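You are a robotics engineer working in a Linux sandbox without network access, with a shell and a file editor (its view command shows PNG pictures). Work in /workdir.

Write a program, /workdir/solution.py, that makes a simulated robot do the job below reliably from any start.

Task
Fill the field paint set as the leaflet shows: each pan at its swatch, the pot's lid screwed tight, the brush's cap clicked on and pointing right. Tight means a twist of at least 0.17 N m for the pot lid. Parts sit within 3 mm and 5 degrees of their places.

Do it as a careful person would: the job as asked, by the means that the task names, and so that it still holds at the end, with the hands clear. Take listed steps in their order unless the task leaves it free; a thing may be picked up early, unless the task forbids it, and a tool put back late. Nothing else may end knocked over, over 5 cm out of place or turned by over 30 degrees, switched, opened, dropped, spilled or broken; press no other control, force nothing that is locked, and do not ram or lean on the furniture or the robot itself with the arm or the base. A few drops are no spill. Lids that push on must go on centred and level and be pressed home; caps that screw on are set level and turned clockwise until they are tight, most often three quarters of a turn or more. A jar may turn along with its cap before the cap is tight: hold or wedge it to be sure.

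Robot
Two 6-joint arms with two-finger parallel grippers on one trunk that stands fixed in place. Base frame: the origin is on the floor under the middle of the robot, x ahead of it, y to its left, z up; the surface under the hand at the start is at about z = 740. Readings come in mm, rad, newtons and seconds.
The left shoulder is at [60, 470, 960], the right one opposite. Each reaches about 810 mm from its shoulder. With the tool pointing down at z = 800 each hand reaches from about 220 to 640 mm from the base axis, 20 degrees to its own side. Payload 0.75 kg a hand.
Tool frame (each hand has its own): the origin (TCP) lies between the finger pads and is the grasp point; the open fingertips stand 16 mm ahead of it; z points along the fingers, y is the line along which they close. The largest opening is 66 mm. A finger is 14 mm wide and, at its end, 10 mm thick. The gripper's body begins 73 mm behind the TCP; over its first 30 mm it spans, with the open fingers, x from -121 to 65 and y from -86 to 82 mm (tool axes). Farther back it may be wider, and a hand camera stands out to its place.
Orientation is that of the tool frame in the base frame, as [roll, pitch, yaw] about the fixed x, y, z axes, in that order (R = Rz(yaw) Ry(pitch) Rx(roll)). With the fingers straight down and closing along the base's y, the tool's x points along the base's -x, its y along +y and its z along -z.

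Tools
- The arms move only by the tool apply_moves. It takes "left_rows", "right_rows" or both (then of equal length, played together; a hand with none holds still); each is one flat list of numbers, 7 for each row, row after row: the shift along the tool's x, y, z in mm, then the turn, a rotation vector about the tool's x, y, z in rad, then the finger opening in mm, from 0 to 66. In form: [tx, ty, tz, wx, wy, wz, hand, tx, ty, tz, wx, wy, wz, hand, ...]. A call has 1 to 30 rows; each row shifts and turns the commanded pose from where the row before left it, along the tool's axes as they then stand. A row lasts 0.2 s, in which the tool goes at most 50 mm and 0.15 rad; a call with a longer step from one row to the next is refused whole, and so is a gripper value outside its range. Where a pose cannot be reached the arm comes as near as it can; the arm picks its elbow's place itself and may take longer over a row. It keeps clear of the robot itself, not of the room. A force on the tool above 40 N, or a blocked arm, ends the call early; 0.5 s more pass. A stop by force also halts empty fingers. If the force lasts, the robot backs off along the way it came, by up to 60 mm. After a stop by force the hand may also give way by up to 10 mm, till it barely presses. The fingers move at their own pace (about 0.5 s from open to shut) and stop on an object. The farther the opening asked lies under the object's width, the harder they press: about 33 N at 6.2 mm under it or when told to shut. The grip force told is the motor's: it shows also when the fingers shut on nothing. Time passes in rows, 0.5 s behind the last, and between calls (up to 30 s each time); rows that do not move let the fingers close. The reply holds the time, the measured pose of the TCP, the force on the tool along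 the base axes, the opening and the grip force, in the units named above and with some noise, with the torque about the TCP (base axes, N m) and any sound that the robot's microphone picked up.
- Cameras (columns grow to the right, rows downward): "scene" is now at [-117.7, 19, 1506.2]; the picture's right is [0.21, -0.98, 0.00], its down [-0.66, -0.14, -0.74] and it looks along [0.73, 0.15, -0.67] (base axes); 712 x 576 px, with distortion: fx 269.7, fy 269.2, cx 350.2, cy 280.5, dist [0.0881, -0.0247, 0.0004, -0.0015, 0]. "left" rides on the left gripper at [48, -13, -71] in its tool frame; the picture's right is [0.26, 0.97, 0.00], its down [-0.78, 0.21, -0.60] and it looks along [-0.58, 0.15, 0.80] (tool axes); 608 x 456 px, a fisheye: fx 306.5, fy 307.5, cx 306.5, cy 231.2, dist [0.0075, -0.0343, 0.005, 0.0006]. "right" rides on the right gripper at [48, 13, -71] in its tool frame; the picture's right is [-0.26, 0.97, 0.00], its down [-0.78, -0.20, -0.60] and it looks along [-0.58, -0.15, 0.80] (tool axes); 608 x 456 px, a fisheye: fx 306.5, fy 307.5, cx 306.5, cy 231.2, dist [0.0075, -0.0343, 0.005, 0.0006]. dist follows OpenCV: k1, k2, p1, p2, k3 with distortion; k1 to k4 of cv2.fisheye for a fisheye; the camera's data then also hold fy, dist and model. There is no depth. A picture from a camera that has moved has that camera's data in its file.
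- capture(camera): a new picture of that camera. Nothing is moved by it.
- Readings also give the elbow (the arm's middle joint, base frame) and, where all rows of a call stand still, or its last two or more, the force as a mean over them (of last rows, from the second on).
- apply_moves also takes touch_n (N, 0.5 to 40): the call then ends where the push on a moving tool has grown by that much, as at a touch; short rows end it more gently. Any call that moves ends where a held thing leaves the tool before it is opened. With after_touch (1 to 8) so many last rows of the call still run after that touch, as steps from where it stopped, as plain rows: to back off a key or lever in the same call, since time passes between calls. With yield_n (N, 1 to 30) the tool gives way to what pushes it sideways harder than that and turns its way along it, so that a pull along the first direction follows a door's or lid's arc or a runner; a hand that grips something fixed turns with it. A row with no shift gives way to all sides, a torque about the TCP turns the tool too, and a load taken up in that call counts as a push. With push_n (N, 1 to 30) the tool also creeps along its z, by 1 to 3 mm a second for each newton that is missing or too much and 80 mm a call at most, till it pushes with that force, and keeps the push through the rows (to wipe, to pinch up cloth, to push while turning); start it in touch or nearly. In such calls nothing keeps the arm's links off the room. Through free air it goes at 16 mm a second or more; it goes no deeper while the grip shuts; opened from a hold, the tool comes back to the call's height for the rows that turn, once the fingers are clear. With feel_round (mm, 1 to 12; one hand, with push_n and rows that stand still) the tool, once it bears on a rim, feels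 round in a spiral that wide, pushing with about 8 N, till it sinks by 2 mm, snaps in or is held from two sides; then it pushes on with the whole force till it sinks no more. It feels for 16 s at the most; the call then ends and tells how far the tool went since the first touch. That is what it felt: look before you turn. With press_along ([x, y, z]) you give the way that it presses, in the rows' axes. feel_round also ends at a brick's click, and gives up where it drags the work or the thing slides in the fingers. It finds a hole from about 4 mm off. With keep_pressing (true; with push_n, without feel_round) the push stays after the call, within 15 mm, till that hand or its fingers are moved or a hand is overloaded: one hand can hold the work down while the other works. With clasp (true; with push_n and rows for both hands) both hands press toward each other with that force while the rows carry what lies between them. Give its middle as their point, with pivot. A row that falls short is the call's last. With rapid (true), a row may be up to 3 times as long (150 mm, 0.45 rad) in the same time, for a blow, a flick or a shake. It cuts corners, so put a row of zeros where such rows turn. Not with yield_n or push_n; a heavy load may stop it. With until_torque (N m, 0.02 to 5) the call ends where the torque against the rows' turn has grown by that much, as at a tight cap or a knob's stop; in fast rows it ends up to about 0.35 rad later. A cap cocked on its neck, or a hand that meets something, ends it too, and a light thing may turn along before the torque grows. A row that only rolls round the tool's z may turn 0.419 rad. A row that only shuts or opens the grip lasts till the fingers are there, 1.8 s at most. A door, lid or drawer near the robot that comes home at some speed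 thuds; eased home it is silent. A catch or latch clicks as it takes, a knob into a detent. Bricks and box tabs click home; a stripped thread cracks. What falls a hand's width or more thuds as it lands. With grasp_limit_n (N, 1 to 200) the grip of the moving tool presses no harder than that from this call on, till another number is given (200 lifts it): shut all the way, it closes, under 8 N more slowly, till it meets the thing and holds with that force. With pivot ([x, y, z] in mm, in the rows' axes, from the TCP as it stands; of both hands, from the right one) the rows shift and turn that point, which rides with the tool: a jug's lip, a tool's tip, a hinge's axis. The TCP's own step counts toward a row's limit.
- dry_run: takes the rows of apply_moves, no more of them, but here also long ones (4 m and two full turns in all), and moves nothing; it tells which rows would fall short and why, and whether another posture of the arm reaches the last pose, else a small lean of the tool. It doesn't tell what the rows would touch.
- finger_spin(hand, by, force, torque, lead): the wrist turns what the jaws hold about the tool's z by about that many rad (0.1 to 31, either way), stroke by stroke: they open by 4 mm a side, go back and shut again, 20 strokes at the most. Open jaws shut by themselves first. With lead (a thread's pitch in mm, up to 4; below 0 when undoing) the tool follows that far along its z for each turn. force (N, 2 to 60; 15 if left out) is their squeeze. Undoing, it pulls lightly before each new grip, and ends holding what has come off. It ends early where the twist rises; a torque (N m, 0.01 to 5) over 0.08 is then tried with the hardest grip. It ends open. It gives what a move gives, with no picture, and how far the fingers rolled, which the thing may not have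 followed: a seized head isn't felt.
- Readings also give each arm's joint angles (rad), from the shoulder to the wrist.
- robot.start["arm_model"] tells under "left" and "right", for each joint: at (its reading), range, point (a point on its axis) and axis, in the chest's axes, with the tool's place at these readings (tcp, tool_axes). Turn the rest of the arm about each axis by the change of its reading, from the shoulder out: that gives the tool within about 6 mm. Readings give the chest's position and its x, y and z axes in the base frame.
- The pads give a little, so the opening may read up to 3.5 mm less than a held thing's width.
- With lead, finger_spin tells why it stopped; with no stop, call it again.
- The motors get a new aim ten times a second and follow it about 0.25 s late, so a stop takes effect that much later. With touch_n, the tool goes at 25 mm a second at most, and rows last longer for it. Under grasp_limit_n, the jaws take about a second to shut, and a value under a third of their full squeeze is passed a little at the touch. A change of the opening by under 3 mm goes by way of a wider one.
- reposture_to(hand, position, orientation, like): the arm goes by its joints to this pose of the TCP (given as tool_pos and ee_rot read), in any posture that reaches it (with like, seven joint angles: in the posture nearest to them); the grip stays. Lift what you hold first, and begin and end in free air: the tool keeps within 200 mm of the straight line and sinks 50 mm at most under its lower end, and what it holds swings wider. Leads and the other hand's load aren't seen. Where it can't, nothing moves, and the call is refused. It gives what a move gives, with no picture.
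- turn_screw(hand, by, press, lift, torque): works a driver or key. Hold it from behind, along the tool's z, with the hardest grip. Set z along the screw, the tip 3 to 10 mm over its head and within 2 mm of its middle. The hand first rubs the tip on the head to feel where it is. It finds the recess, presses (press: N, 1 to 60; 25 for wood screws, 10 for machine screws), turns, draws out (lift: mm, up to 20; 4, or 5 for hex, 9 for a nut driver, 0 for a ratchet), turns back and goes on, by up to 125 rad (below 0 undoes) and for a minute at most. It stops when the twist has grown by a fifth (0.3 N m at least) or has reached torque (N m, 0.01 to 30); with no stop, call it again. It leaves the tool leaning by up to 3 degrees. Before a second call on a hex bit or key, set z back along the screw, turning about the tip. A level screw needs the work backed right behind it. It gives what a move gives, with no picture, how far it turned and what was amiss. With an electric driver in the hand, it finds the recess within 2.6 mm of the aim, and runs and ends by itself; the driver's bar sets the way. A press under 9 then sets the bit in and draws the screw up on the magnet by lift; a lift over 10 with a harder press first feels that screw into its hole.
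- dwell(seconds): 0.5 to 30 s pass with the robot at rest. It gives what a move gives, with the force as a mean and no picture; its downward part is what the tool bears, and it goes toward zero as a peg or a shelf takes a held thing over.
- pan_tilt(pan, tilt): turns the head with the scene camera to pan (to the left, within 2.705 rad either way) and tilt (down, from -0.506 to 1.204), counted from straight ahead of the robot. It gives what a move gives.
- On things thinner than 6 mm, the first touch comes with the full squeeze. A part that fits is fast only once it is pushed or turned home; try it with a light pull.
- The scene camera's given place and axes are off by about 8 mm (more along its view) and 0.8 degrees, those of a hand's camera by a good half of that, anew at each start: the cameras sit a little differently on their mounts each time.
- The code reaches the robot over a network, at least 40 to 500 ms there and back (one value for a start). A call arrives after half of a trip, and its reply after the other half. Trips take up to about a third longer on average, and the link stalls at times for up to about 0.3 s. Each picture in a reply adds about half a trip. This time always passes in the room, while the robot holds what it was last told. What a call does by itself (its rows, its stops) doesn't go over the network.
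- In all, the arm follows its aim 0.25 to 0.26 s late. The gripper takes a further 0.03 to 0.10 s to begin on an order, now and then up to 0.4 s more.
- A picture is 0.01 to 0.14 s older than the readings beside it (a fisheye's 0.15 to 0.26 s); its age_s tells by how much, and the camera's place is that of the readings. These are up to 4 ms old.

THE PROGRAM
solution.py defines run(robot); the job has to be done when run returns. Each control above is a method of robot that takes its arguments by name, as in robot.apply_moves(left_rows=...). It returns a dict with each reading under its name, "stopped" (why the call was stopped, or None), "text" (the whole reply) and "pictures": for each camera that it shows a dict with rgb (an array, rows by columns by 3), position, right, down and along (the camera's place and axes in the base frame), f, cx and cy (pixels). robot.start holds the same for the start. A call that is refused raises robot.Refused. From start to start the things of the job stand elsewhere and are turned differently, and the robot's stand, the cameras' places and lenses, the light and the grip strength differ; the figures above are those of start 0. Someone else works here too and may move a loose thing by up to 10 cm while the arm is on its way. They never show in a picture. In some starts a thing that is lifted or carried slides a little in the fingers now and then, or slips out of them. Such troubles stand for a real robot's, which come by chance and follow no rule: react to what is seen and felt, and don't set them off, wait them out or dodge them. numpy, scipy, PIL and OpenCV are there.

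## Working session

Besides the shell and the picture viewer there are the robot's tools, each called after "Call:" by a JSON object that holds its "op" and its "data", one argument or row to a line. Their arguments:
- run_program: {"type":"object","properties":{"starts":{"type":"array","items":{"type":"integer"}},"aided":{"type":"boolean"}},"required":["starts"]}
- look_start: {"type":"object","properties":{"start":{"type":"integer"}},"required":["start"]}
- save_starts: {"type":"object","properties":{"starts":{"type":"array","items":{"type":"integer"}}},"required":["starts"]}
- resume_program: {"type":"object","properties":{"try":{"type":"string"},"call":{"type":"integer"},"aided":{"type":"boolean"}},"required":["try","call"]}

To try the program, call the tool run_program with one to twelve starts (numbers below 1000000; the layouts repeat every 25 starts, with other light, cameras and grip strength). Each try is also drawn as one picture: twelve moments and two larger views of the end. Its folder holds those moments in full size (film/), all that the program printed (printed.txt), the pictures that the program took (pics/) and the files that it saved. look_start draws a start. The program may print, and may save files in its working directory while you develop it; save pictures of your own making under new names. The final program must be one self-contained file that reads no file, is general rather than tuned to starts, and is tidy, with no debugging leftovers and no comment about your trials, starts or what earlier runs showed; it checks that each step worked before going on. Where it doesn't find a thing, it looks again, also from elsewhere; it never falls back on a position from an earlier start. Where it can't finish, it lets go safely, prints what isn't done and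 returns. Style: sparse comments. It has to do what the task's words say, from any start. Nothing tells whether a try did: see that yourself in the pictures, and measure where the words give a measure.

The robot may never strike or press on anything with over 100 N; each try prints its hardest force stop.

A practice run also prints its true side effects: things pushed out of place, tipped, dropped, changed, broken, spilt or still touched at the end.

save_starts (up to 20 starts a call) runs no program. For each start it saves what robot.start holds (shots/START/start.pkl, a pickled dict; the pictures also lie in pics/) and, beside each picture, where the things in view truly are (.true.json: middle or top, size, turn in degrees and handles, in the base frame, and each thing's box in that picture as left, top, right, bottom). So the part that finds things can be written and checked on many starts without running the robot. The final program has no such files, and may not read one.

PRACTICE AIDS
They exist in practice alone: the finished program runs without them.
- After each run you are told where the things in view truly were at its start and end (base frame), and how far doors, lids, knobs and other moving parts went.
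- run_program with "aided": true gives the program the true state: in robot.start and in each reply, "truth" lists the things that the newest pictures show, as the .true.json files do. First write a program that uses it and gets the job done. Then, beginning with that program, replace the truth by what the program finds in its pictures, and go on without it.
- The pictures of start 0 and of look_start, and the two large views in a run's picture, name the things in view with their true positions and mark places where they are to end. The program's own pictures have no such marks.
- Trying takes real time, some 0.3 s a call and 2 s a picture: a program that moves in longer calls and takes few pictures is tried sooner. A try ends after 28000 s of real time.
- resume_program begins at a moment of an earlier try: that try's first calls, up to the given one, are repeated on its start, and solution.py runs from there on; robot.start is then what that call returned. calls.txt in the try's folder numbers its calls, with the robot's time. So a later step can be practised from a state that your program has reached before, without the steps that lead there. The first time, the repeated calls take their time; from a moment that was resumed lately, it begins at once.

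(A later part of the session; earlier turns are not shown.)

```bash
cd /workdir/dev; cat src/c_arm.py src/d_base.py
```

```text
# ---------------------------------------------------------------- arms

TIP = frame((0, 0, 16.5))
OPEN = 66.0
FINGER = [np.array([(-2.3, 0, 0), (7.7, 0, 0), (-2.3, 2, 0), (7.7, 2, 0),
                    (-16.3, 3, -40), (16.2, 3, -40), (-16.3, 18, -40), (16.2, 18, -40)]),
          np.array([(-15.3, 3, -38), (15.7, 3, -38), (-15.3, 24, -38), (16.7, 24, -38), (20.7, 30, -46),
                    (-27.3, 6, -85), (24.7, 6, -85), (-27.3, 45, -85), (24.7, 45, -85)])]
FINGER_TINT = np.array([1.07, 1.0, 0.91])
SIGHT = np.array([-np.sin(18 * DEG), 0, np.cos(18 * DEG)])
JOINTS = [0, 1, 3, 4, 5, 6]
WRIST_TURN = 2.8


def fingers(width):
    """The fingers as convex solids in the hand's frame."""
    return [(part + (0, width / 2, 0)) * (1, side, 1) for side in (1, -1) for part in FINGER]


def finger_edges(width):
    y, edges = width / 2 + 0.14, []
    outline = np.array([(13.95, y + 14.07, -30), (7.62, y + 1.89, 0), (7.62, y, 0),
                        (-2.22, y, 0), (-16.14, y + 3.72, -40)])
    for side in (1, -1):
        for i in (0, 2, 3):
            edges.append(line(*(outline[i:i + 2] * (1, side, 1)), BRIGHTER * side, step=2.0, trim=1.2))
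    return np.vstack(edges)


class Chain:
    """An arm's kinematics, for many postures at once."""

    def __init__(self, model, chest):
        self.rest = np.array(model['at'])[JOINTS]
        low, high = np.array(model['range'])[JOINTS].T
        self.lowest = np.maximum(low + 0.04, (-4, -4, 0.12, -1.7, 0.3, -4))
        self.highest = np.minimum(high - 0.04, (4, 4, 4, 1.7, 4, 4))
        self.points = np.array(model['point'])[JOINTS] + chest
        self.axes = unit(np.array(model['axis'])[JOINTS])
        self.end = frame(np.array(model['tcp']) + chest, turn(rotvec(np.array(model['tool_axes']).T))) @ TIP
        self.shoulder, self.clockwise = self.points[1], np.sign(self.axes[5] @ self.end[:3, 2])
        self.wrist = carry(inv(self.end), self.points[4])
        self.reach = norm(self.points[2] - self.points[1]) + norm(self.points[4] - self.points[2])

    def forward(self, q):
        q = np.atleast_2d(q)
        pose = np.tile(np.eye(4), (len(q), 1, 1))
        axes, points = [], []
        for i, (axis, point) in enumerate(zip(self.axes, self.points)):
            axes.append(pose[:, :3, :3] @ axis)
            points.append(pose[:, :3, :3] @ point + pose[:, :3, 3])
            cross, angle = np.cross(np.eye(3), axis), (q[:, i] - self.rest[i])[:, None, None]
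            step = np.tile(np.eye(4), (len(q), 1, 1))
            step[:, :3, :3] += np.sin(angle) * cross + (1 - np.cos(angle)) * (cross @ cross)
            step[:, :3, 3] = point - step[:, :3, :3] @ point
            pose = pose @ step
        pose = pose @ self.end
        axes, points = np.stack(axes, 1), np.stack(points, 1)
        jacobian = np.concatenate([np.cross(axes, pose[:, None, :3, 3] - points), axes], 2)
        return pose, jacobian.transpose(0, 2, 1)

    def pose(self, q):
        return self.forward(q)[0].reshape(np.shape(q)[:-1] + (4, 4))

    def solve(self, poses, seed):
        """Joint angles for the poses, and by how much each is missed."""
        goal = np.reshape(poses, (-1, 4, 4))
        q = np.broadcast_to(seed, (len(goal), 6)).copy()
        weight = np.array([1, 1, 1, 200, 200, 200.0])
        for _ in range(40):
            pose, jacobian = self.forward(q)
            miss = np.c_[goal[:, :3, 3] - pose[:, :3, 3],
                         rotvec(goal[:, :3, :3] @ pose[:, :3, :3].transpose(0, 2, 1))] * weight
            if np.abs(miss).max() < 0.003:
                break
            slope = (jacobian * weight[:, None]).transpose(0, 2, 1)
            step = np.linalg.solve(slope @ slope.transpose(0, 2, 1) + 4 * np.eye(6), slope @ miss[..., None])[..., 0]
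            q += step / np.maximum(1, np.abs(step).max(1, keepdims=True) / 0.3)
        return q.reshape(np.shape(poses)[:-2] + (6,)), np.abs(miss).max(1)

    def stretch(self, poses):
        wrist = poses[..., :3, :3] @ self.wrist + poses[..., :3, 3]
        return norm(wrist - self.shoulder, axis=-1)


class Arm:
    """Moves a hand to true poses, allowing for the joints' offsets and friction."""

    def __init__(self, robot, side):
        self.robot, self.side = robot, side
        self.chain = Chain(robot.start['arm_model'][side], np.array(robot.start['chest position']).round())
        self.offset = np.zeros(6)
        self.way = np.zeros(6)
        self.opening, self.load, self.sounds = OPEN, None, ''
        self.read(robot.start)
        self.outward = np.sign(self.chain.shoulder[1])
        self.home = frame((300, 420 * self.outward, 930), pointing(0))
        self.command, self.doubt = self.chain.pose(self.q + self.lag(self.q, self.way)), 1.0
        picture, self.gains = robot.start['pictures'][side], 1.0
        self.stated_mount = self.mount = inv(self.chain.pose(self.q)) @ self.stated(picture)
        if 'rgb' not in picture: picture = dict(picture, rgb=cv2.imread(robot.dir + f'/pics/000_{side}.png')[:, :, ::-1])  #dev
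        self.gains = self.white_balance(self.view(picture, self.q, self.width))

    @staticmethod
    def stated(picture):
        axes = np.array([picture['right'], picture['down'], picture['along']]).T
        return frame(picture['position'], turn(rotvec(axes)))

    @staticmethod
    def white_balance(view):
        """The gains that undo the camera's colour cast, as it shows on the dark grey fingers."""
        shades = view.image[view.lit > view.free]
        gains = FINGER_TINT / shades[shades.sum(1) <= np.percentile(shades.sum(1), 60)].mean(0)
        return gains / gains.min()

    def read(self, reply):
        def get(name):
            return np.array(reply[f'{self.side}_{name}'], float)
        tool = frame(get('tool_pos'), Rotation.from_euler('xyz', get('ee_rot')).as_matrix())
        self.q = self.chain.solve(tool @ TIP, get('joint angles')[JOINTS])[0]
        self.width = float(get('gripper_width'))
        self.force = np.array(reply.get(f'{self.side}_mean force', get('ft_force')), float)
        self.moment = get('moment')
        self.stopped = reply['stopped']
        self.sounds += str(reply.get('heard', ''))
        self.reply = reply  #dev

    @property
    def pose(self):
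        return self.chain.pose(self.q + self.offset)

    @property
    def holding(self):
        return self.width > self.opening + 2

    def lag(self, q, way):
        """How far each joint's command leads the joint while it moves the given way."""
        pose, jacobian = (value[0] for value in self.chain.forward(q))
        load = -(jacobian[2, 1] - 130 * np.cross(jacobian[3:, 1], pose[:3, 2])[2]) / 500
        sag = np.array([0, 2.4 - 29.1 * load, -4.5, 0, -1.3, 0])
        return (sag + np.array([2.2, 10 + 10.4 * load, 6, 2.5, 4, 3.3]) * way) * 1e-3

    def postures(self, poses):
        """True joint angles for the poses, with NaN where one is out of comfortable reach."""
        poses = np.reshape(poses, (-1, 4, 4))
        q = np.full((len(poses), 6), np.nan)
        near = self.chain.stretch(poses) < self.chain.reach - 7
        if near.any():
            q[near], miss = self.chain.solve(poses[near], self.chain.rest)
            q[:, 5] = wrap(q[:, 5])
            read = q[near] - self.offset
            fine = (miss < 0.1) & ((read > self.chain.lowest) & (read < self.chain.highest)).all(1)
            q[np.flatnonzero(near)[~fine]] = np.nan
        return q

    def reaches(self, *poses):
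        return not np.isnan(self.postures(np.array(poses))).any()

    def raises_shoulder(self, pose):
        q = self.q + self.offset
        return self.chain.solve(pose, q)[0][1] < q[1]

    def detour(self, poses):
        """A small cost for the way from here to each pose."""
        pose = self.pose
        way = norm(poses[:, :3, 3] - pose[:3, 3], axis=1) + 150 * norm(rotvec(inv(pose) @ poses), axis=1)
        return 2.5 * way / (way + 30) + way / 1000

    def path(self, q, goal, pace):
        """Joint angles from q to a pose: the wrist goes straight and the fingertips rise evenly."""
        start = self.chain.pose(q)
        end = self.chain.solve(goal, q)[0] if alike(start, goal, 45, 0.2) else self.postures(goal)[0]
        if np.isnan(end).any():
            raise Trouble(f'the {self.side} hand cannot reach {goal[:3, 3].round()}')
        rows = max(norm(goal[:3, 3] - start[:3, 3]) / pace, norm(rotvec(inv(start) @ goal)) / 0.14,
                   abs(end - q)[5] / 0.16)
        ramp = min(3, int(2 * rows))
        speeds = np.r_[np.linspace(0, 1, ramp // 2 + 2)[1:-1], np.ones(max(1, int(rows))),
                       np.linspace(1, 0, ramp + 2)[1:-1] ** 1.5]
        share = (np.cumsum(speeds) / speeds.sum())[:, None]
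        seeds = q + share * (end - q)
        poses = self.chain.pose(seeds)
        wrists = [carry(pose, self.chain.wrist) for pose in (start, goal)]
        poses[:, :3, 3] = wrists[0] + share * (wrists[1] - wrists[0]) - poses[:, :3, :3] @ self.chain.wrist
        poses[:, 2, 3] = start[2, 3] + share[:, 0] * (goal[2, 3] - start[2, 3])
        return self.chain.solve(poses, seeds)[0]

    def rows_to(self, command):
        step = inv(self.command @ inv(TIP)) @ command @ inv(TIP)
        count = int(max(norm(step[:3, 3]) / 49, norm(rotvec(step)) / 0.148)) + 1
        spin = rotvec(step) / count
        self.command = command
        return [[*(turn(-i * spin) @ step[:3, 3] / count), *spin, self.opening] for i in range(count)]

    def go(self, *poses, pace=36.0, rest=1, touching=False):
        """Goes through poses at a pace in mm a row, and rests for some rows."""
        postures, rows = [self.q + self.offset], []
        first = self.q  #dev
        for pose in poses:
            postures += list(self.path(postures[-1], pose, pace))
        for before, q in zip(postures, postures[1:]):
            self.way = np.clip(self.way + (q - before) / 1e-3, -1, 1)
            rows += self.rows_to(self.chain.pose(q - self.offset + self.lag(q, self.way)))
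        self.play(rows + self.pause(rest))
        self.note('go', aim=postures[-1] - self.offset, first=first, n=len(rows), touching=touching)  #dev
        if not (touching or self.stopped):
            self.learn_miss(self.chain.pose(postures[-1] - self.offset))

    def grip(self, opening):
        self.opening = float(np.clip(opening, 0, OPEN))
        self.play(self.pause(2))

    def pause(self, rows):
        return [[0.0] * 6 + [self.opening]] * rows

    def learn_miss(self, aim):
        """Takes part of a free move's miss as an error in the believed command."""
        pose = self.chain.pose(self.q)
        self.command = frame(self.command[:3, 3] + self.doubt * (pose[:3, 3] - aim[:3, 3]),
                             turn(self.doubt * rotvec(pose @ inv(aim))) @ self.command[:3, :3])
        self.doubt = max(0.35, self.doubt / 1.7)

    def play(self, rows, **options):
        for i in range(0, len(rows), 30):
            try:
                self.read(self.robot.apply_moves(**{f'{self.side}_rows': np.ravel(rows[i:i + 30]).tolist()}, **options))
            except self.robot.Refused as refusal:
                self.stopped = f'refused: {refusal}'
            if self.stopped or 'push_n' in options:
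                self.command, self.way, self.doubt = self.chain.pose(self.q), np.zeros(6), 1.0
            if self.stopped:
                break

    def roll(self, angle, step, rest=1, **options):
        """Turns the hand about the fingers' axis, clockwise as seen from behind it."""
        count = int(abs(angle) / step) + 1
        self.command = self.command @ flat(0, 0, 0, angle)
        self.play([[0, 0, 0, 0, 0, angle / count, self.opening]] * count + self.pause(rest), **options)

    def wound_back(self, pose):
        """The pose, rolled about the fingers' axis as far anticlockwise as the wrist allows."""
        q = self.chain.solve(pose, self.chain.rest)[0]
        q[5] = self.offset[5] - WRIST_TURN * self.chain.clockwise
        return self.chain.pose(q)

    def room_to_roll(self, poses):
        return WRIST_TURN - self.chain.clockwise * (self.postures(poses) - self.offset)[:, 5]

    def facing(self, point, distance, rotation):
        return frame(point - rotation @ (self.mount[:3, 3] * (1, 0, 1) + distance * SIGHT), rotation)

    def viewpoint(self, point, distance, swing=0.0, lean=0.0, roll=0.0):
        """A pose in reach, as near to the one asked as may be, that has the point in clear view; or None."""
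        out = point - self.chain.shoulder
        heading = np.arctan2(out[1], out[0])
        for more, share in product(np.arange(0, 56, 4) * DEG, (1, 0.6, 0.3)):
            pose = self.facing(point, distance, pointing(heading + swing * share, lean + more, roll))
            if self.chain.stretch(pose) < self.chain.reach - 20 and self.reaches(pose):
                return pose
        return None

    def look(self):
        for _ in range(3):
            picture = self.robot.capture(camera=self.side)['pictures'][self.side]
            if norm((self.chain.pose(self.q) @ self.stated_mount)[:3, 3] - picture['position']) < 5:
                break
            self.read(self.robot.dwell(seconds=0.5))
        return self.view(picture, self.q, self.width)

    def view(self, picture, q, width):
        hand = self.chain.pose(q + self.offset)
        view = View(picture, hand @ self.mount, self.gains)
        view.arm, view.picture, view.q, view.width, view.hand = self, picture, q, width, hand
        view.free = view.without([carry(hand, part) for part in fingers(width)], 3)
        return view

    def find_fingers(self, views):
        """Finds where the camera sits from the open fingers' outline, which all these views share."""
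        view = View(views[0].picture, self.stated_mount)
        view.image = np.minimum(np.max([v.image for v in views], 0), 170)
        edges = finger_edges(views[0].width)
        moves = grid_of(x=np.arange(-12, 12.1, 1), y=np.arange(-12, 12.1, 1), z=np.arange(-14, 14.1, 2))
        start = frame(moves[sweep(view, edges, np.eye(4), moves, blur=2.5, cap=30).argmax(), :3])
        fit = Fit(view, lambda eye: edges, np.eye(4), (5, 5, 7, 0.004, 0.004, 0.004), (9, 6, 4, 2, 2),
                  start=start, faint=10)
        say('fingers', float(fit.share))  #dev
        if fit.share > 0.6:
            self.mount = inv(fit.pose) @ self.stated_mount
        return fit.share > 0.6


# ---------------------------------------------------------------- the paint set's base

# Hues of the swatches from left to right; the base's x runs to the right, its z starts at its top.
HUES = {'yellow': 57, 'orange': 31, 'red': 3, 'pink': 330, 'purple': 269,
        'blue': 227, 'teal': 177, 'green': 105, 'brown': 16}
SWATCHES = np.array([((i - 4) * 23.0, 68.2, 0) for i in range(9)])
GROOVE_Y, GROOVE_END, GROOVE_WIDTH = -71.0, -20.2, 13.3
BASE_SIZE = np.array([226.0, 170.0, 18.0])
HOLLOWS = {f'{name} pan': (x, 34.0, 19.8, 30.8) for name, x in zip(HUES, SWATCHES[:, 0])}
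HOLLOWS.update({'mixing plate': (-58.0, -28.0, 86.2, 49.3), 'eraser': (17.0, -28.0, 25.2, 37.2),
                'pot': (76.0, -28.0, 43.2, 43.2)})
DEPTH = 5.0
STRIP_EDGES = rectangle(0, 68.2, 0, 212, 24, DARKER, step=4)
OUTER_EDGES = rectangle(0, 0, 0, *BASE_SIZE[:2], BRIGHTER, step=5)
HOLLOW_EDGES = np.vstack([ring(x, y, 0, w / 2, BRIGHTER, 36)
                          if name == 'pot' else rectangle(x, y, 0, w, l, BRIGHTER, step=4)
                          for name, (x, y, w, l) in HOLLOWS.items()]
                         + [rectangle(46.4, GROOVE_Y, 0, 133.2, GROOVE_WIDTH, BRIGHTER, step=5)])
HOLLOW_EDGES = HOLLOW_EDGES[HOLLOW_EDGES[:, 0] < 112]


def on_base(base, pose):
    return (np.abs(carry(inv(base), pose[:3, 3])[:2]) < BASE_SIZE[:2] / 2).all()


def in_groove(base, pose):
    x, y, _ = carry(inv(base), pose[:3, 3])
    return GROOVE_END < x < BASE_SIZE[0] / 2 + 10 and abs(y - GROOVE_Y) < GROOVE_WIDTH


def base_edges(eye):
    facing = (np.cross(OUTER_EDGES[:, 3:6], UP) * (eye - OUTER_EDGES[:, :3])).sum(1) > 0
    return np.vstack([STRIP_EDGES, HOLLOW_EDGES, OUTER_EDGES[~facing]])


def paint_masks(image):
    """For each paint, the pixels that may be of its colour."""
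    hue, saturation, value = cv2.split(cv2.cvtColor(image / 255, cv2.COLOR_RGB2HSV))
    off = {name: np.abs(wrap(hue - centre, 360)) for name, centre in HUES.items()}
    bright = value / np.percentile(value, 75)
    masks = {name: (off[name] < 22) & (saturation > 0.3) & (bright > 0.25) for name in HUES}
    masks['yellow'] = (off['yellow'] < 13) & (saturation > 0.5) & (bright > 0.6)
    masks['orange'] = (off['orange'] < 13) & (saturation > 0.6) & (bright > 0.75)
    masks['red'] = (off['red'] < 10) & (saturation > 0.6) & (bright > 0.55)
    masks['pink'] &= np.abs(wrap(hue - 322, 360)) < 24
    masks['brown'] = (off['brown'] < 12) & (saturation > 0.5) & (bright < 0.8) & (bright > 0.15)
    return masks


def blobs(mask, least):
    count, labels, stats, centres = cv2.connectedComponentsWithStats(mask.astype(np.uint8), connectivity=4)
    return ((centres[i], labels == i) for i in range(1, count) if stats[i, 4] >= least)


def swatch_rows(view):
    """Colours that stand in a row as the swatches do: the base's rough pose, their order and pixels."""
    marks = [(i, centre) for i, name in enumerate(list(HUES)[:8])
             for centre, _ in blobs(view.paints[name] & (view.free > 0), 14)]
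    if len(marks) < 3:
        return []
    order, pixels = np.array([mark[0] for mark in marks]), np.array([mark[1] for mark in marks])
    places = view.on_level(pixels, BASE_Z)[:, :2]
    rows, best = [], []
    for a, b in zip(*np.nonzero(order[None] > order[:, None] + 1)):
        step = (places[b] - places[a]) / (order[b] - order[a])
        if 18 < norm(step) < 29:
            miss = norm(places - places[a] - np.outer(order - order[a], step), axis=1)
            middle = places[a] + (4 - order[a]) * step
            pose = flat(*middle, BASE_Z, np.arctan2(step[1], step[0])) @ frame(-SWATCHES[4])
            rows.append((np.maximum(0, 5 - miss).sum(), miss < 4, pose))
    for _, member, pose in sorted(rows, key=lambda row: -row[0]):
        if member.sum() >= 3 and all(apart(pose, other[0]) > 20 for other in best):
            best.append((pose, order[member], pixels[member]))
    return best[:2]


def hidden(view, pose, filling, margin):
    return view.without([carry(pose @ thing.seat, thing.solid) for thing in filling], margin)


def base_from_swatches(view, rough, order, pixels, filling):
    """Fits the swatches, then the edges ever farther from them."""
    def misses(x):
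        moved = rough @ frame(x[:3], turn(x[3:]))
        return np.r_[(view.project(carry(moved, SWATCHES[order])) - pixels).ravel(), x[:3] / 20, x[3:] / 0.03]

    x = least_squares(misses, np.zeros(6), loss='soft_l1').x
    pose = prior = rough @ frame(x[:3], turn(x[3:]))
    spread = (10, 10, 10, 0.04, 0.04, 0.05)
    free = hidden(view, pose, filling, 4)
    pose = Fit(view, lambda eye: STRIP_EDGES, prior, spread, (8, 5), free).pose
    for radius in (45, 60, 80, 110, 150):
        def nearby(eye):
            edges = base_edges(eye)
            return edges[norm(edges[:, None, :3] - SWATCHES[order], axis=2).min(1) < radius]
        pose = Fit(view, nearby, prior, spread, (5, 3), free, pose).pose
    return pose


def swatches_agree(view, pose, free):
    pixels = view.project(carry(pose, SWATCHES[:8]))
    seen = sample(free, pixels, cv2.INTER_NEAREST) > 0
    hue = cv2.cvtColor(sample(view.colours, pixels)[None] / 255, cv2.COLOR_RGB2HSV)[0, :, 0]
    right = np.abs(wrap(hue - list(HUES.values())[:8], 360)) < 25
    return right[seen].sum() >= 0.6 * seen.sum()


def filled_edges(view, pose, filling):
    """The base's edges that the things in it leave in view, and the marks on those things."""
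    parts = [(base_edges(carry(inv(pose), view.eye)), filling)]
    parts += [(thing.marks + np.r_[thing.seat[:3, 3], np.zeros(6)], [other for other in filling if other.size[2] > 20])
              for thing in filling if len(thing.marks)]
    return np.vstack([edges[sample(hidden(view, pose, things, 2), view.project(carry(pose, edges[:, :3])),
                                   cv2.INTER_NEAREST) > 0]
                      for edges, things in parts])


def fit_base(view, guess, filling, span):
    """The pose of the base, with these things in it, within span of a guess, or None."""
    edges = filled_edges(view, guess, filling)
    if len(edges) < 60:
        return None
    steps = np.linspace(-span, span, 13)
    moves = grid_of(x=steps, y=steps, yaw=steps[::2] / 200)
    move = moves[sweep(view, edges, guess, moves).argmax()]
    start = guess @ frame(move[:3], turn(move[3:]))
    edges = filled_edges(view, start, filling)
    if len(edges) < 60:
        return None
    fit = Fit(view, lambda eye: edges, start, (10, 10, 1, 0.004, 0.004, 0.05), (4, 4, 3, 2, 2))
    view.last_base = fit  #dev
    if fit.support > 60 and fit.share > 0.6 and swatches_agree(view, fit.pose, hidden(view, fit.pose, filling, 2)):
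        return fit
    return None


def find_base(view, guess=None, filling=()):
    fit = None if guess is None else fit_base(view, guess, filling, 6.0)
    if fit is None or fit.share < 0.75:
        guesses = [guess] * (guess is not None) + [base_from_swatches(view, *row, filling) for row in swatch_rows(view)]
        fits = [fit_base(view, start, filling, 1.5) for start in guesses]
        fit = max(filter(None, fits + [fit]), key=lambda f: f.support, default=None)
    return fit


def calibrate(arms, sightings):
    """Sets joint offsets and camera turns so that the base is seen level, at its height and at rest."""
    owner = np.array([arms.index(arm) for arm, _, _ in sightings])
    joints, seen = (np.array([sighting[i] for sighting in sightings]) for i in (1, 2))
    turned = [rotvec(arm.mount @ inv(arm.stated_mount)) for arm in arms]

    def misses(x):
        poses = np.empty_like(seen)
        for i, (arm, part) in enumerate(zip(arms, x.reshape(2, 9))):
            if (owner == i).any():
                mount = frame(rotation=turn(part[6:] - turned[i])) @ arm.mount
                poses[owner == i] = arm.chain.pose(joints[owner == i] + part[:6]) @ mount @ seen[owner == i]
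        yaws = np.arctan2(poses[:, 1, 0], poses[:, 0, 0])
        prior = x.reshape(2, 9) / (0.015, 0.05, 0.05, 0.05, 0.05, 0.05, 0.007, 0.007, 0.007)
        return np.r_[poses[:, :2, 2].ravel() / 0.004, (poses[:, 2, 3] - BASE_Z) / 0.7,
                     np.diff(poses[:, :2, 3], axis=0).ravel(), wrap(np.diff(yaws)) / 0.005, prior.ravel()]

    x = np.ravel([np.r_[arm.offset, spin] for arm, spin in zip(arms, turned)])
    for loss in ('soft_l1', 'cauchy'):
        x = least_squares(misses, x, loss=loss, f_scale=2.0, x_scale=0.01, max_nfev=15).x
    say('residual', np.abs(misses(x)).max())  #dev
    for arm, part, spin in zip(arms, x.reshape(2, 9), turned):
        arm.offset, arm.mount = part[:6], frame(rotation=turn(part[6:] - spin)) @ arm.mount
```

```bash
cd /workdir/dev; sed -n 1,330p src/e_things.py
```

```text
# ---------------------------------------------------------------- the loose things

PIXEL = 1.5
SKEWS = (-26 * DEG, -13 * DEG, 13 * DEG, 26 * DEG)
WAYS = np.array([(-1.0, 1), (-1, -1), (1, 1), (1, -1)])


def level_picture(view, z):
    """The picture as a plan at height z: its logarithm, where it is free, and each pixel's place."""
    spans = [np.arange(max(low, at - 240), min(high, at + 240), PIXEL) for (low, high), at in zip(FIELD, view.eye)]
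    places = np.stack(np.meshgrid(*spans, [z]), -1)[:, :, 0]
    if min(places.shape[:2]) < 80:
        return None
    pixels = view.project(places)
    free = view.covers(places) & (sample(view.free, pixels, cv2.INTER_NEAREST) > 0)
    return (np.log(sample(view.colours, pixels) + 8), free, places) if free.sum() > 1000 else None


def ridges(plan):
    return np.minimum(cv2.morphologyEx(plan[..., 2], cv2.MORPH_TOPHAT, np.ones((5, 5))), 0.2)


def colours_at(view, pose, **spans):
    """Hue, saturation and value of the picture on a grid of a thing's points."""
    colours = sample(view.colours, view.project(carry(pose, grid_of(**spans)[:, :3])))
    return cv2.cvtColor(colours[None] / 255, cv2.COLOR_RGB2HSV)[0].T


def oblongs(view, masks, size):
    """Level poses for the masks' blobs that are about as large as the top of a box, with their share of its length."""
    found = []
    for _, blob in chain(*(blobs(mask & view.free, 25) for mask in masks)):
        border = max(cv2.findContours(blob.astype(np.uint8), cv2.RETR_EXTERNAL, cv2.CHAIN_APPROX_NONE)[0], key=len)
        points = view.on_level(border[:, 0], MAT_Z + size[2])[:, :2].astype(np.float32)
        centre, sides, angle = cv2.minAreaRect(points)
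        shares = np.sort(sides) / size[:2]
        pose = flat(*centre, MAT_Z + size[2] / 2, (angle + 90 * (sides[0] > sides[1])) * DEG)
        if (0.6 < shares.min() and shares.max() < 1.27 and cv2.contourArea(points) > 0.65 * np.prod(sides)
                and all(apart(pose, other) > 3 for other, _ in found)):
            found.append((pose, shares[1]))
    return found


class Thing:
    """A part of the set, with its looks, the ways to hold it and its place in the base.

    period is the turn about z that leaves it the same, or 0 if any does; bite is how far above
    its bottom the fingertips end; headings are those from which the jaws can take it; a
    two-faced thing has a front, at -x, that only a look from the side tells from its back.
    """
    period = likeness = np.pi
    faint, least, clarity, flat_top, bite, rise, let_go = 4.0, 0.72, 0.7, True, 8.5, 3.3, 6.0
    floors, tilts, levelness = (MAT_Z, TABLE_Z, BASE_Z - DEPTH, BASE_Z), [(0, 0)], 0.12
    slides = (0, 0, 0), (4, 0, 0), (-4, 0, 0), (0, 0, 4), (0, 0, -4), (4, 0, 6), (-4, 0, 6)
    headings, leans = np.arange(4) * np.pi / 2, np.array([-16, -8, 0, 8, 16, 24, 31, 38, 45]) * DEG
    skews, marks, fastening, give, least_held, two_faced = (), (), None, 4.5, 0.55, False
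    leeway = 0.7, 0.7, 0.7, 0.015, 0.015, 0.03

    def __init__(self):
        self.pose = self.held = self.last_seen = self.trouble = None
        self.placed, self.fast, self.seen_from, self.share, self.turned = False, False, np.inf, 1.0, np.eye(4)
        self.misses, self.front_seen = {'left': 0, 'right': 0}, False
        if self.name in HOLLOWS:
            self.seat = flat(*HOLLOWS[self.name][:2], self.size[2] / 2 - DEPTH)
            self.room = np.array(HOLLOWS[self.name][2:])

    @property
    def done(self):
        return self.placed and (self.fast or not self.fastening)

    @property
    def solid(self):
        return corners(self.size)

    @cached_property
    def hull(self):
        """Points all over its bounding box."""
        spans = zip('xyz', self.solid.min(0), self.solid.max(0))
        return grid_of(**{axis: np.linspace(low, high, 2 + int((high - low) / 20)) for axis, low, high in spans})[:, :3]

    @property
    def box(self):
        low, high = self.solid.min(0), self.solid.max(0)
        return self.pose @ frame((low + high) / 2), high - low, not self.period

    @property
    def turns(self):
        return np.array([flat(0, 0, 0, yaw) for yaw in np.arange(0, 6.2, self.period or np.pi / 8)])

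    def grips(self):
        """Hand poses in the thing's frame; those askew are for what lies far off."""
        angles = list(product(self.headings, self.leans))
        angles += [(heading + skew, lean)
                   for heading, skew, lean in product(self.headings, self.skews, self.leans[-3:])]
        return np.array([flat(0, 0, 0, heading) @ self.grip(lean) for heading, lean in angles])

    def grip(self, lean):
        return frame((3 * np.tan(lean), 0, self.bite - self.size[2] / 2 + 7 * abs(np.sin(lean))), pointing(0, lean))

    def widths(self, grips):
        return np.where(np.abs(grips[..., 0, 1]) > 0.7, *self.size[:2])

    def spans(self, grips):
        return self.widths(grips) + 25 * self.skew(grips)

    def skew(self, grips):
        return np.abs(grips[..., :2, 1]).min(-1) * bool(self.skews)

    def squared(self, held):
        """Its pose in the hand once the jaws have centred it and turned it to face them."""
        if not self.period:
            held = held @ flat(0, 0, 0, np.arctan2(-held[1, 0], held[1, 1]))
        jaw = held[1, :3]
        face = np.sign(jaw) * (np.abs(jaw) == np.abs(jaw).max())
        return frame(held[:3, 3] * (1, 0, 1), held[:3, :3] @ turn(np.cross(face, jaw)))

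    def update(self, fit, view):
        """Takes a new pose, turned as much like the old one as the thing's shape allows."""
        pose, self.share = fit.pose, fit.share
        if self.pose is not None:
            back = yaw_of(inv(pose) @ self.pose)
            pose = pose @ flat(0, 0, 0, back - wrap(back, self.likeness) if self.period else back)
        self.pose, self.last_seen, self.seen_from = pose, pose[:3, 3], norm(view.eye - pose[:3, 3])

    def lose(self):
        self.pose, self.held, self.seen_from = None, None, np.inf
        self.placed = self.fast = self.front_seen = False

    def corner(self, way):
        return np.r_[(way if self.period else unit(way)) * self.size[:2] / 2, -self.size[2] / 2]

    def tipped(self, way, inset, depth):
        """Its pose in the base, tipped so that a bottom corner leads into the hollow, inset from the walls."""
        lead = self.corner(way)[:2] * 2 / self.size[:2]
        slope = lead * self.rise / self.size[:2]
        rotation = turn((-slope[1], slope[0], 0))
        place = np.r_[self.seat[:2, 3] + lead * (self.room / 2 - inset), -depth]
        return frame(place - rotation @ self.corner(way), rotation)

    def ways(self, scene):
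        return WAYS

    def arrival(self, way):
        return self.tipped(way, 0.5, 3.5)

    def waiting(self, way):
        """Its pose in the base while the hand's camera looks for the base."""
        return raised(self.arrival(way), 24)

    def stations(self, way):
        return [self.arrival(way)]

    def outcomes(self):
        """The poses it may have come to rest in, counted from its place: in it, on top, or with one side on the rim."""
        yield np.eye(4)
        yield from (frame((*2 * way, DEPTH)) for way in WAYS)
        for way in np.vstack([np.eye(3)[:2], -np.eye(3)[:2]]):
            length = self.size @ abs(way)
            low = -way * length / 2 - UP * self.size[2] / 2
            rotation = turn(np.cross(way, UP) * np.arcsin(DEPTH / (length - 1.5)))
            yield frame(low + 2 * way - rotation @ low, rotation)

    def fits_in(self, off):
        """Whether a pose, counted from its place, is near enough."""
        rise = np.ptp(carry(off, corners(self.size * (1, 1, 0)))[:, 2])
        return norm(off[:3, 3]) < 2.5 and rise < 2.7

    def fit_in_hand(self, view, held):
        """Its fit at a pose in the hand, or nearby if it has plainly slid between the pads."""
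        best = still = self.fit(view, view.hand @ held, (0.15, 0.15, 0.15, 0.004, 0.004, 0.004), (9, 6, 4, 3, 2, 2))
        jaw = np.abs(held[1, :3])
        for slide in self.slides:
            if best.share > 0.82:
                break
            fit = self.fit(view, view.hand @ shifted(held, slide), np.r_[2 - 1.5 * jaw, 0.02 + 0.06 * jaw],
                           (10, 7, 4, 3, 2, 2))
            best = max(best, fit, key=lambda f: f.quality + 0.12 * (f is still))
        return best

    def meets(self, scene):
        """The things that the hand may come close to as this one goes in."""
        return [self]

    def awkwardness(self, grips):
        return (np.maximum(0, slant(grips) - 0.35) / 0.12) ** 2 + (self.skew(grips) / 0.07) ** 2

    def fit(self, view, guess, spread, reaches):
        paint_in_hand = isinstance(self, Pan) and self.held is not None
        return Fit(view, self.edges, guess, spread, reaches, view.lit if paint_in_hand else None, faint=self.faint)

    def looks_right(self, view, pose):
        return not self.is_another(view, pose)

    def is_another(self, view, pose):
        """Whether what lies at this pose is plainly something else with the same outline."""
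        return False

    def guesses(self, view, base):
        """Where a plan of the picture is most like the thing's pattern."""
        level = level_picture(view, MAT_Z + self.size[2] - 2)
        if level is None:
            return
        plan, free, places = level
        feature = self.feature(plan).astype(np.float32)
        weight = cv2.blur(free.astype(np.float32), (41, 41)) + 1e-6
        feature = cv2.GaussianBlur(np.where(free, feature, cv2.blur(feature * free, (41, 41)) / weight), (0, 0), 1)
        half = int(norm(self.size[:2]) / 2 / PIXEL) + 7
        x, y = np.meshgrid(*[np.arange(-half, half + 1) * PIXEL] * 2)
        yaws = np.arange(0, np.pi if self.period else 0.01, 5 / self.size.max())
        patterns = [self.pattern(x * np.cos(yaw) + y * np.sin(yaw), y * np.cos(yaw) - x * np.sin(yaw)) for yaw in yaws]
        scores = np.array([cv2.filter2D(feature, -1, pattern.astype(np.float32)) for pattern in patterns])
        best = scores.max(0) * free
        least = 0.35 * best.max()
        for _ in range(6):
            row, column = np.unravel_index(best.argmax(), best.shape)
            guess = flat(*places[row, column, :2], MAT_Z + self.size[2] / 2, yaws[scores[:, row, column].argmax()])
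            if best[row, column] > least and self.looks_right(view, guess):
                yield from [guess, guess @ flat(0, 0, 0, np.pi)][:1 + (self.period > np.pi)]
            cv2.circle(best, (int(column), int(row)), 12, 0, -1)

    def settle(self, view, guess, base, likely):
        """The best fit near a guess: level, preferably on the floor nearest a likely height, or else aslant."""
        top = np.array([0, 0, self.size[2] / 2 * self.flat_top])
        pixel = view.project(carry(guess, top))

        def resting(floor, tilt=(0, 0)):
            rotation = turn(UP * yaw_of(guess)) @ turn((*tilt, 0))
            return frame(view.on_level(pixel, floor + self.size[2] / 2 + top[2]) - rotation @ top, rotation)

        floors = [floor for floor in self.floors if (floor > MAT_Z + 10) == on_base(base, resting(floor))] or [MAT_Z]
        floors.sort(key=lambda floor: abs(floor - likely))
        fits = [self.fit(view, resting(floor), (5, 5, 1.2, 0.008, 0.008, 0.15), (7, 5, 3, 2, 2)) for floor in floors]
        vague = (norm(view.eye - guess[:3, 3]) / 450) ** 2
        level = max(fits, key=lambda fit: fit.quality + vague * (fit is fits[0]))
        if not 0.25 < level.quality < 0.85:
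            return level
        fits = [self.fit(view, resting(np.mean(floors[:2]) + 2, tilt), (5, 5, 4, 0.1, 0.1, 0.15), (8, 5, 4, 3, 2, 2))
                for tilt in self.tilts]
        favour = max(self.levelness, vague * self.accepts(view, level))
        return max([level] + fits, key=lambda fit: fit.quality + favour * (fit is level))

    def accepts(self, view, fit):
        place = fit.pose[:3, 3]
        return (fit.share > self.least and fit.share * fit.seen > self.least - 0.1
                and TABLE_Z - 5 < place[2] < BASE_Z + 50
                and view.covers(place) and self.looks_right(view, fit.pose))

    def find(self, view, base):
        """The fit of the thing wherever this picture shows it, or None."""
        fits = [self.settle(view, guess, base, self.floors[0]) for guess in self.guesses(view, base)]
        return max((fit for fit in fits if self.accepts(view, fit)),
                   key=lambda fit: fit.quality * fit.seen, default=None)


def contrast(inside, around):
    """A pattern that sums to the difference between two regions."""
    around = around & ~inside
    return inside / inside.sum() - around / around.sum()


class Pan(Thing):
    size = np.array([19.0, 30.0, 13.0])
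    faint, clarity, skews = 12.0, 0.87, SKEWS

    def __init__(self, colour):
        self.name, self.colour = f'{colour} pan', colour
        lack = 1.1 - cv2.cvtColor(np.float32([[(HUES[colour], 0.85, 0.85)]]), cv2.COLOR_HSV2RGB)[0, 0]
        self.marks = rectangle(0, 0, 6.5, 17.05, 28.05, lack / lack.sum(), step=1.5)
        super().__init__()

    def ways(self, scene):
        """Toward a filled neighbour, so that the raised side hangs over an empty slot."""
        after = scene.pans[scene.pans.index(self) + 1:][:1]
        return WAYS[2:] if after and after[0].placed else WAYS[:2]

    def awkwardness(self, grips):
        return super().awkwardness(grips) + 4 * (self.widths(grips) < 25)

    def edges(self, eye):
        return self.marks

    def is_another(self, view, pose):
        """Another paint, or an empty hollow, which lacks the white rim."""
        hue, saturation, _ = colours_at(view, pose, x=(-4, 0, 4), y=(-9, -3, 3, 9), z=[6.5])
        nearest = np.abs(wrap(hue[:, None] - list(HUES.values()), 360)).argmin(1)
        rims = view.project(carry(pose, [self.marks[:, :3] * (1 + out / 17, 1 + out / 28, 1) for out in (1, 2.5)]))
        white = np.percentile(sample(view.colours, rims).min(2).max(0), 65) / 255 / view.brightness
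        return white < 0.45 or np.mean((nearest != list(HUES).index(self.colour)) & (saturation > 0.5)) > 0.6

    def fit_in_hand(self, view, held):
        """Blur makes the paint look smaller and so farther off: the distance counts only after a plain slide."""
        fit = super().fit_in_hand(view, held)
        ray, back = unit(fit.pose[:3, 3] - view.eye), (view.hand @ held - fit.pose)[:3, 3]
        if norm(np.cross(ray, back)) < 2.2:
            fit.pose = shifted(fit.pose, ray * (back @ ray))
        return fit

    def guesses(self, view, base):
        """Patches of its paint, less the swatches, which are shorter."""
        paint = view.paints[self.colour].astype(np.uint8)
        parted = cv2.morphologyEx(paint, cv2.MORPH_OPEN, cv2.getStructuringElement(cv2.MORPH_ELLIPSE, (11, 11)))
        for guess, length in oblongs(view, (paint, parted), self.size):
            below = view.on_level(view.project(carry(guess, (0, 0, 6.5))), BASE_Z)
            if length > 0.83 or norm(carry(base, SWATCHES) - below, axis=1).min() > 7:
                yield guess


class Block(Thing):
    """A plain grey or white box with rounded edges."""
    rounding = 2.0

    def edges(self, eye):
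        top = rectangle(0, 0, self.size[2] / 2 - 0.45 * self.rounding, *(self.size[:2] - 0.2), DARKER, step=2, trim=2.5)
        near = (np.cross(top[:, 3:6], UP) * unit(eye - top[:, :3])).sum(1) > 0.08
        return np.vstack([outline(corners(self.size - 2 * self.rounding), eye, self.rounding), top[near]])

    def guesses(self, view, base):
        """Grey patches that are smooth within an edge."""
        smooth = np.log(cv2.GaussianBlur(view.colours, (0, 0), 1.0) + 8)
        slope = norm([cv2.Sobel(smooth, -1, *order, scale=1 / 8) for order in ((1, 0), (0, 1))], axis=(0, 3))
        masks = [(np.ptp(smooth, axis=-1) < 0.4) & (slope < limit) for limit in (0.012, 0.018, 0.027, 0.04, 0.06)]
        return [guess for guess, _ in oblongs(view, masks, self.size) if view.covers(guess[:3, 3])]


class Fallen(Block):
    """A pan on its face, side or end, with a white top; its x runs away from a side that bears the paint."""
    name, period, rounding, least, least_held = 'fallen pan', 2 * np.pi, 1.3, 0.64, 0
    sizes, slides, levelness = Pan.size[np.array([(0, 1, 2), (2, 1, 0), (2, 0, 1)])], (), 0.28
```

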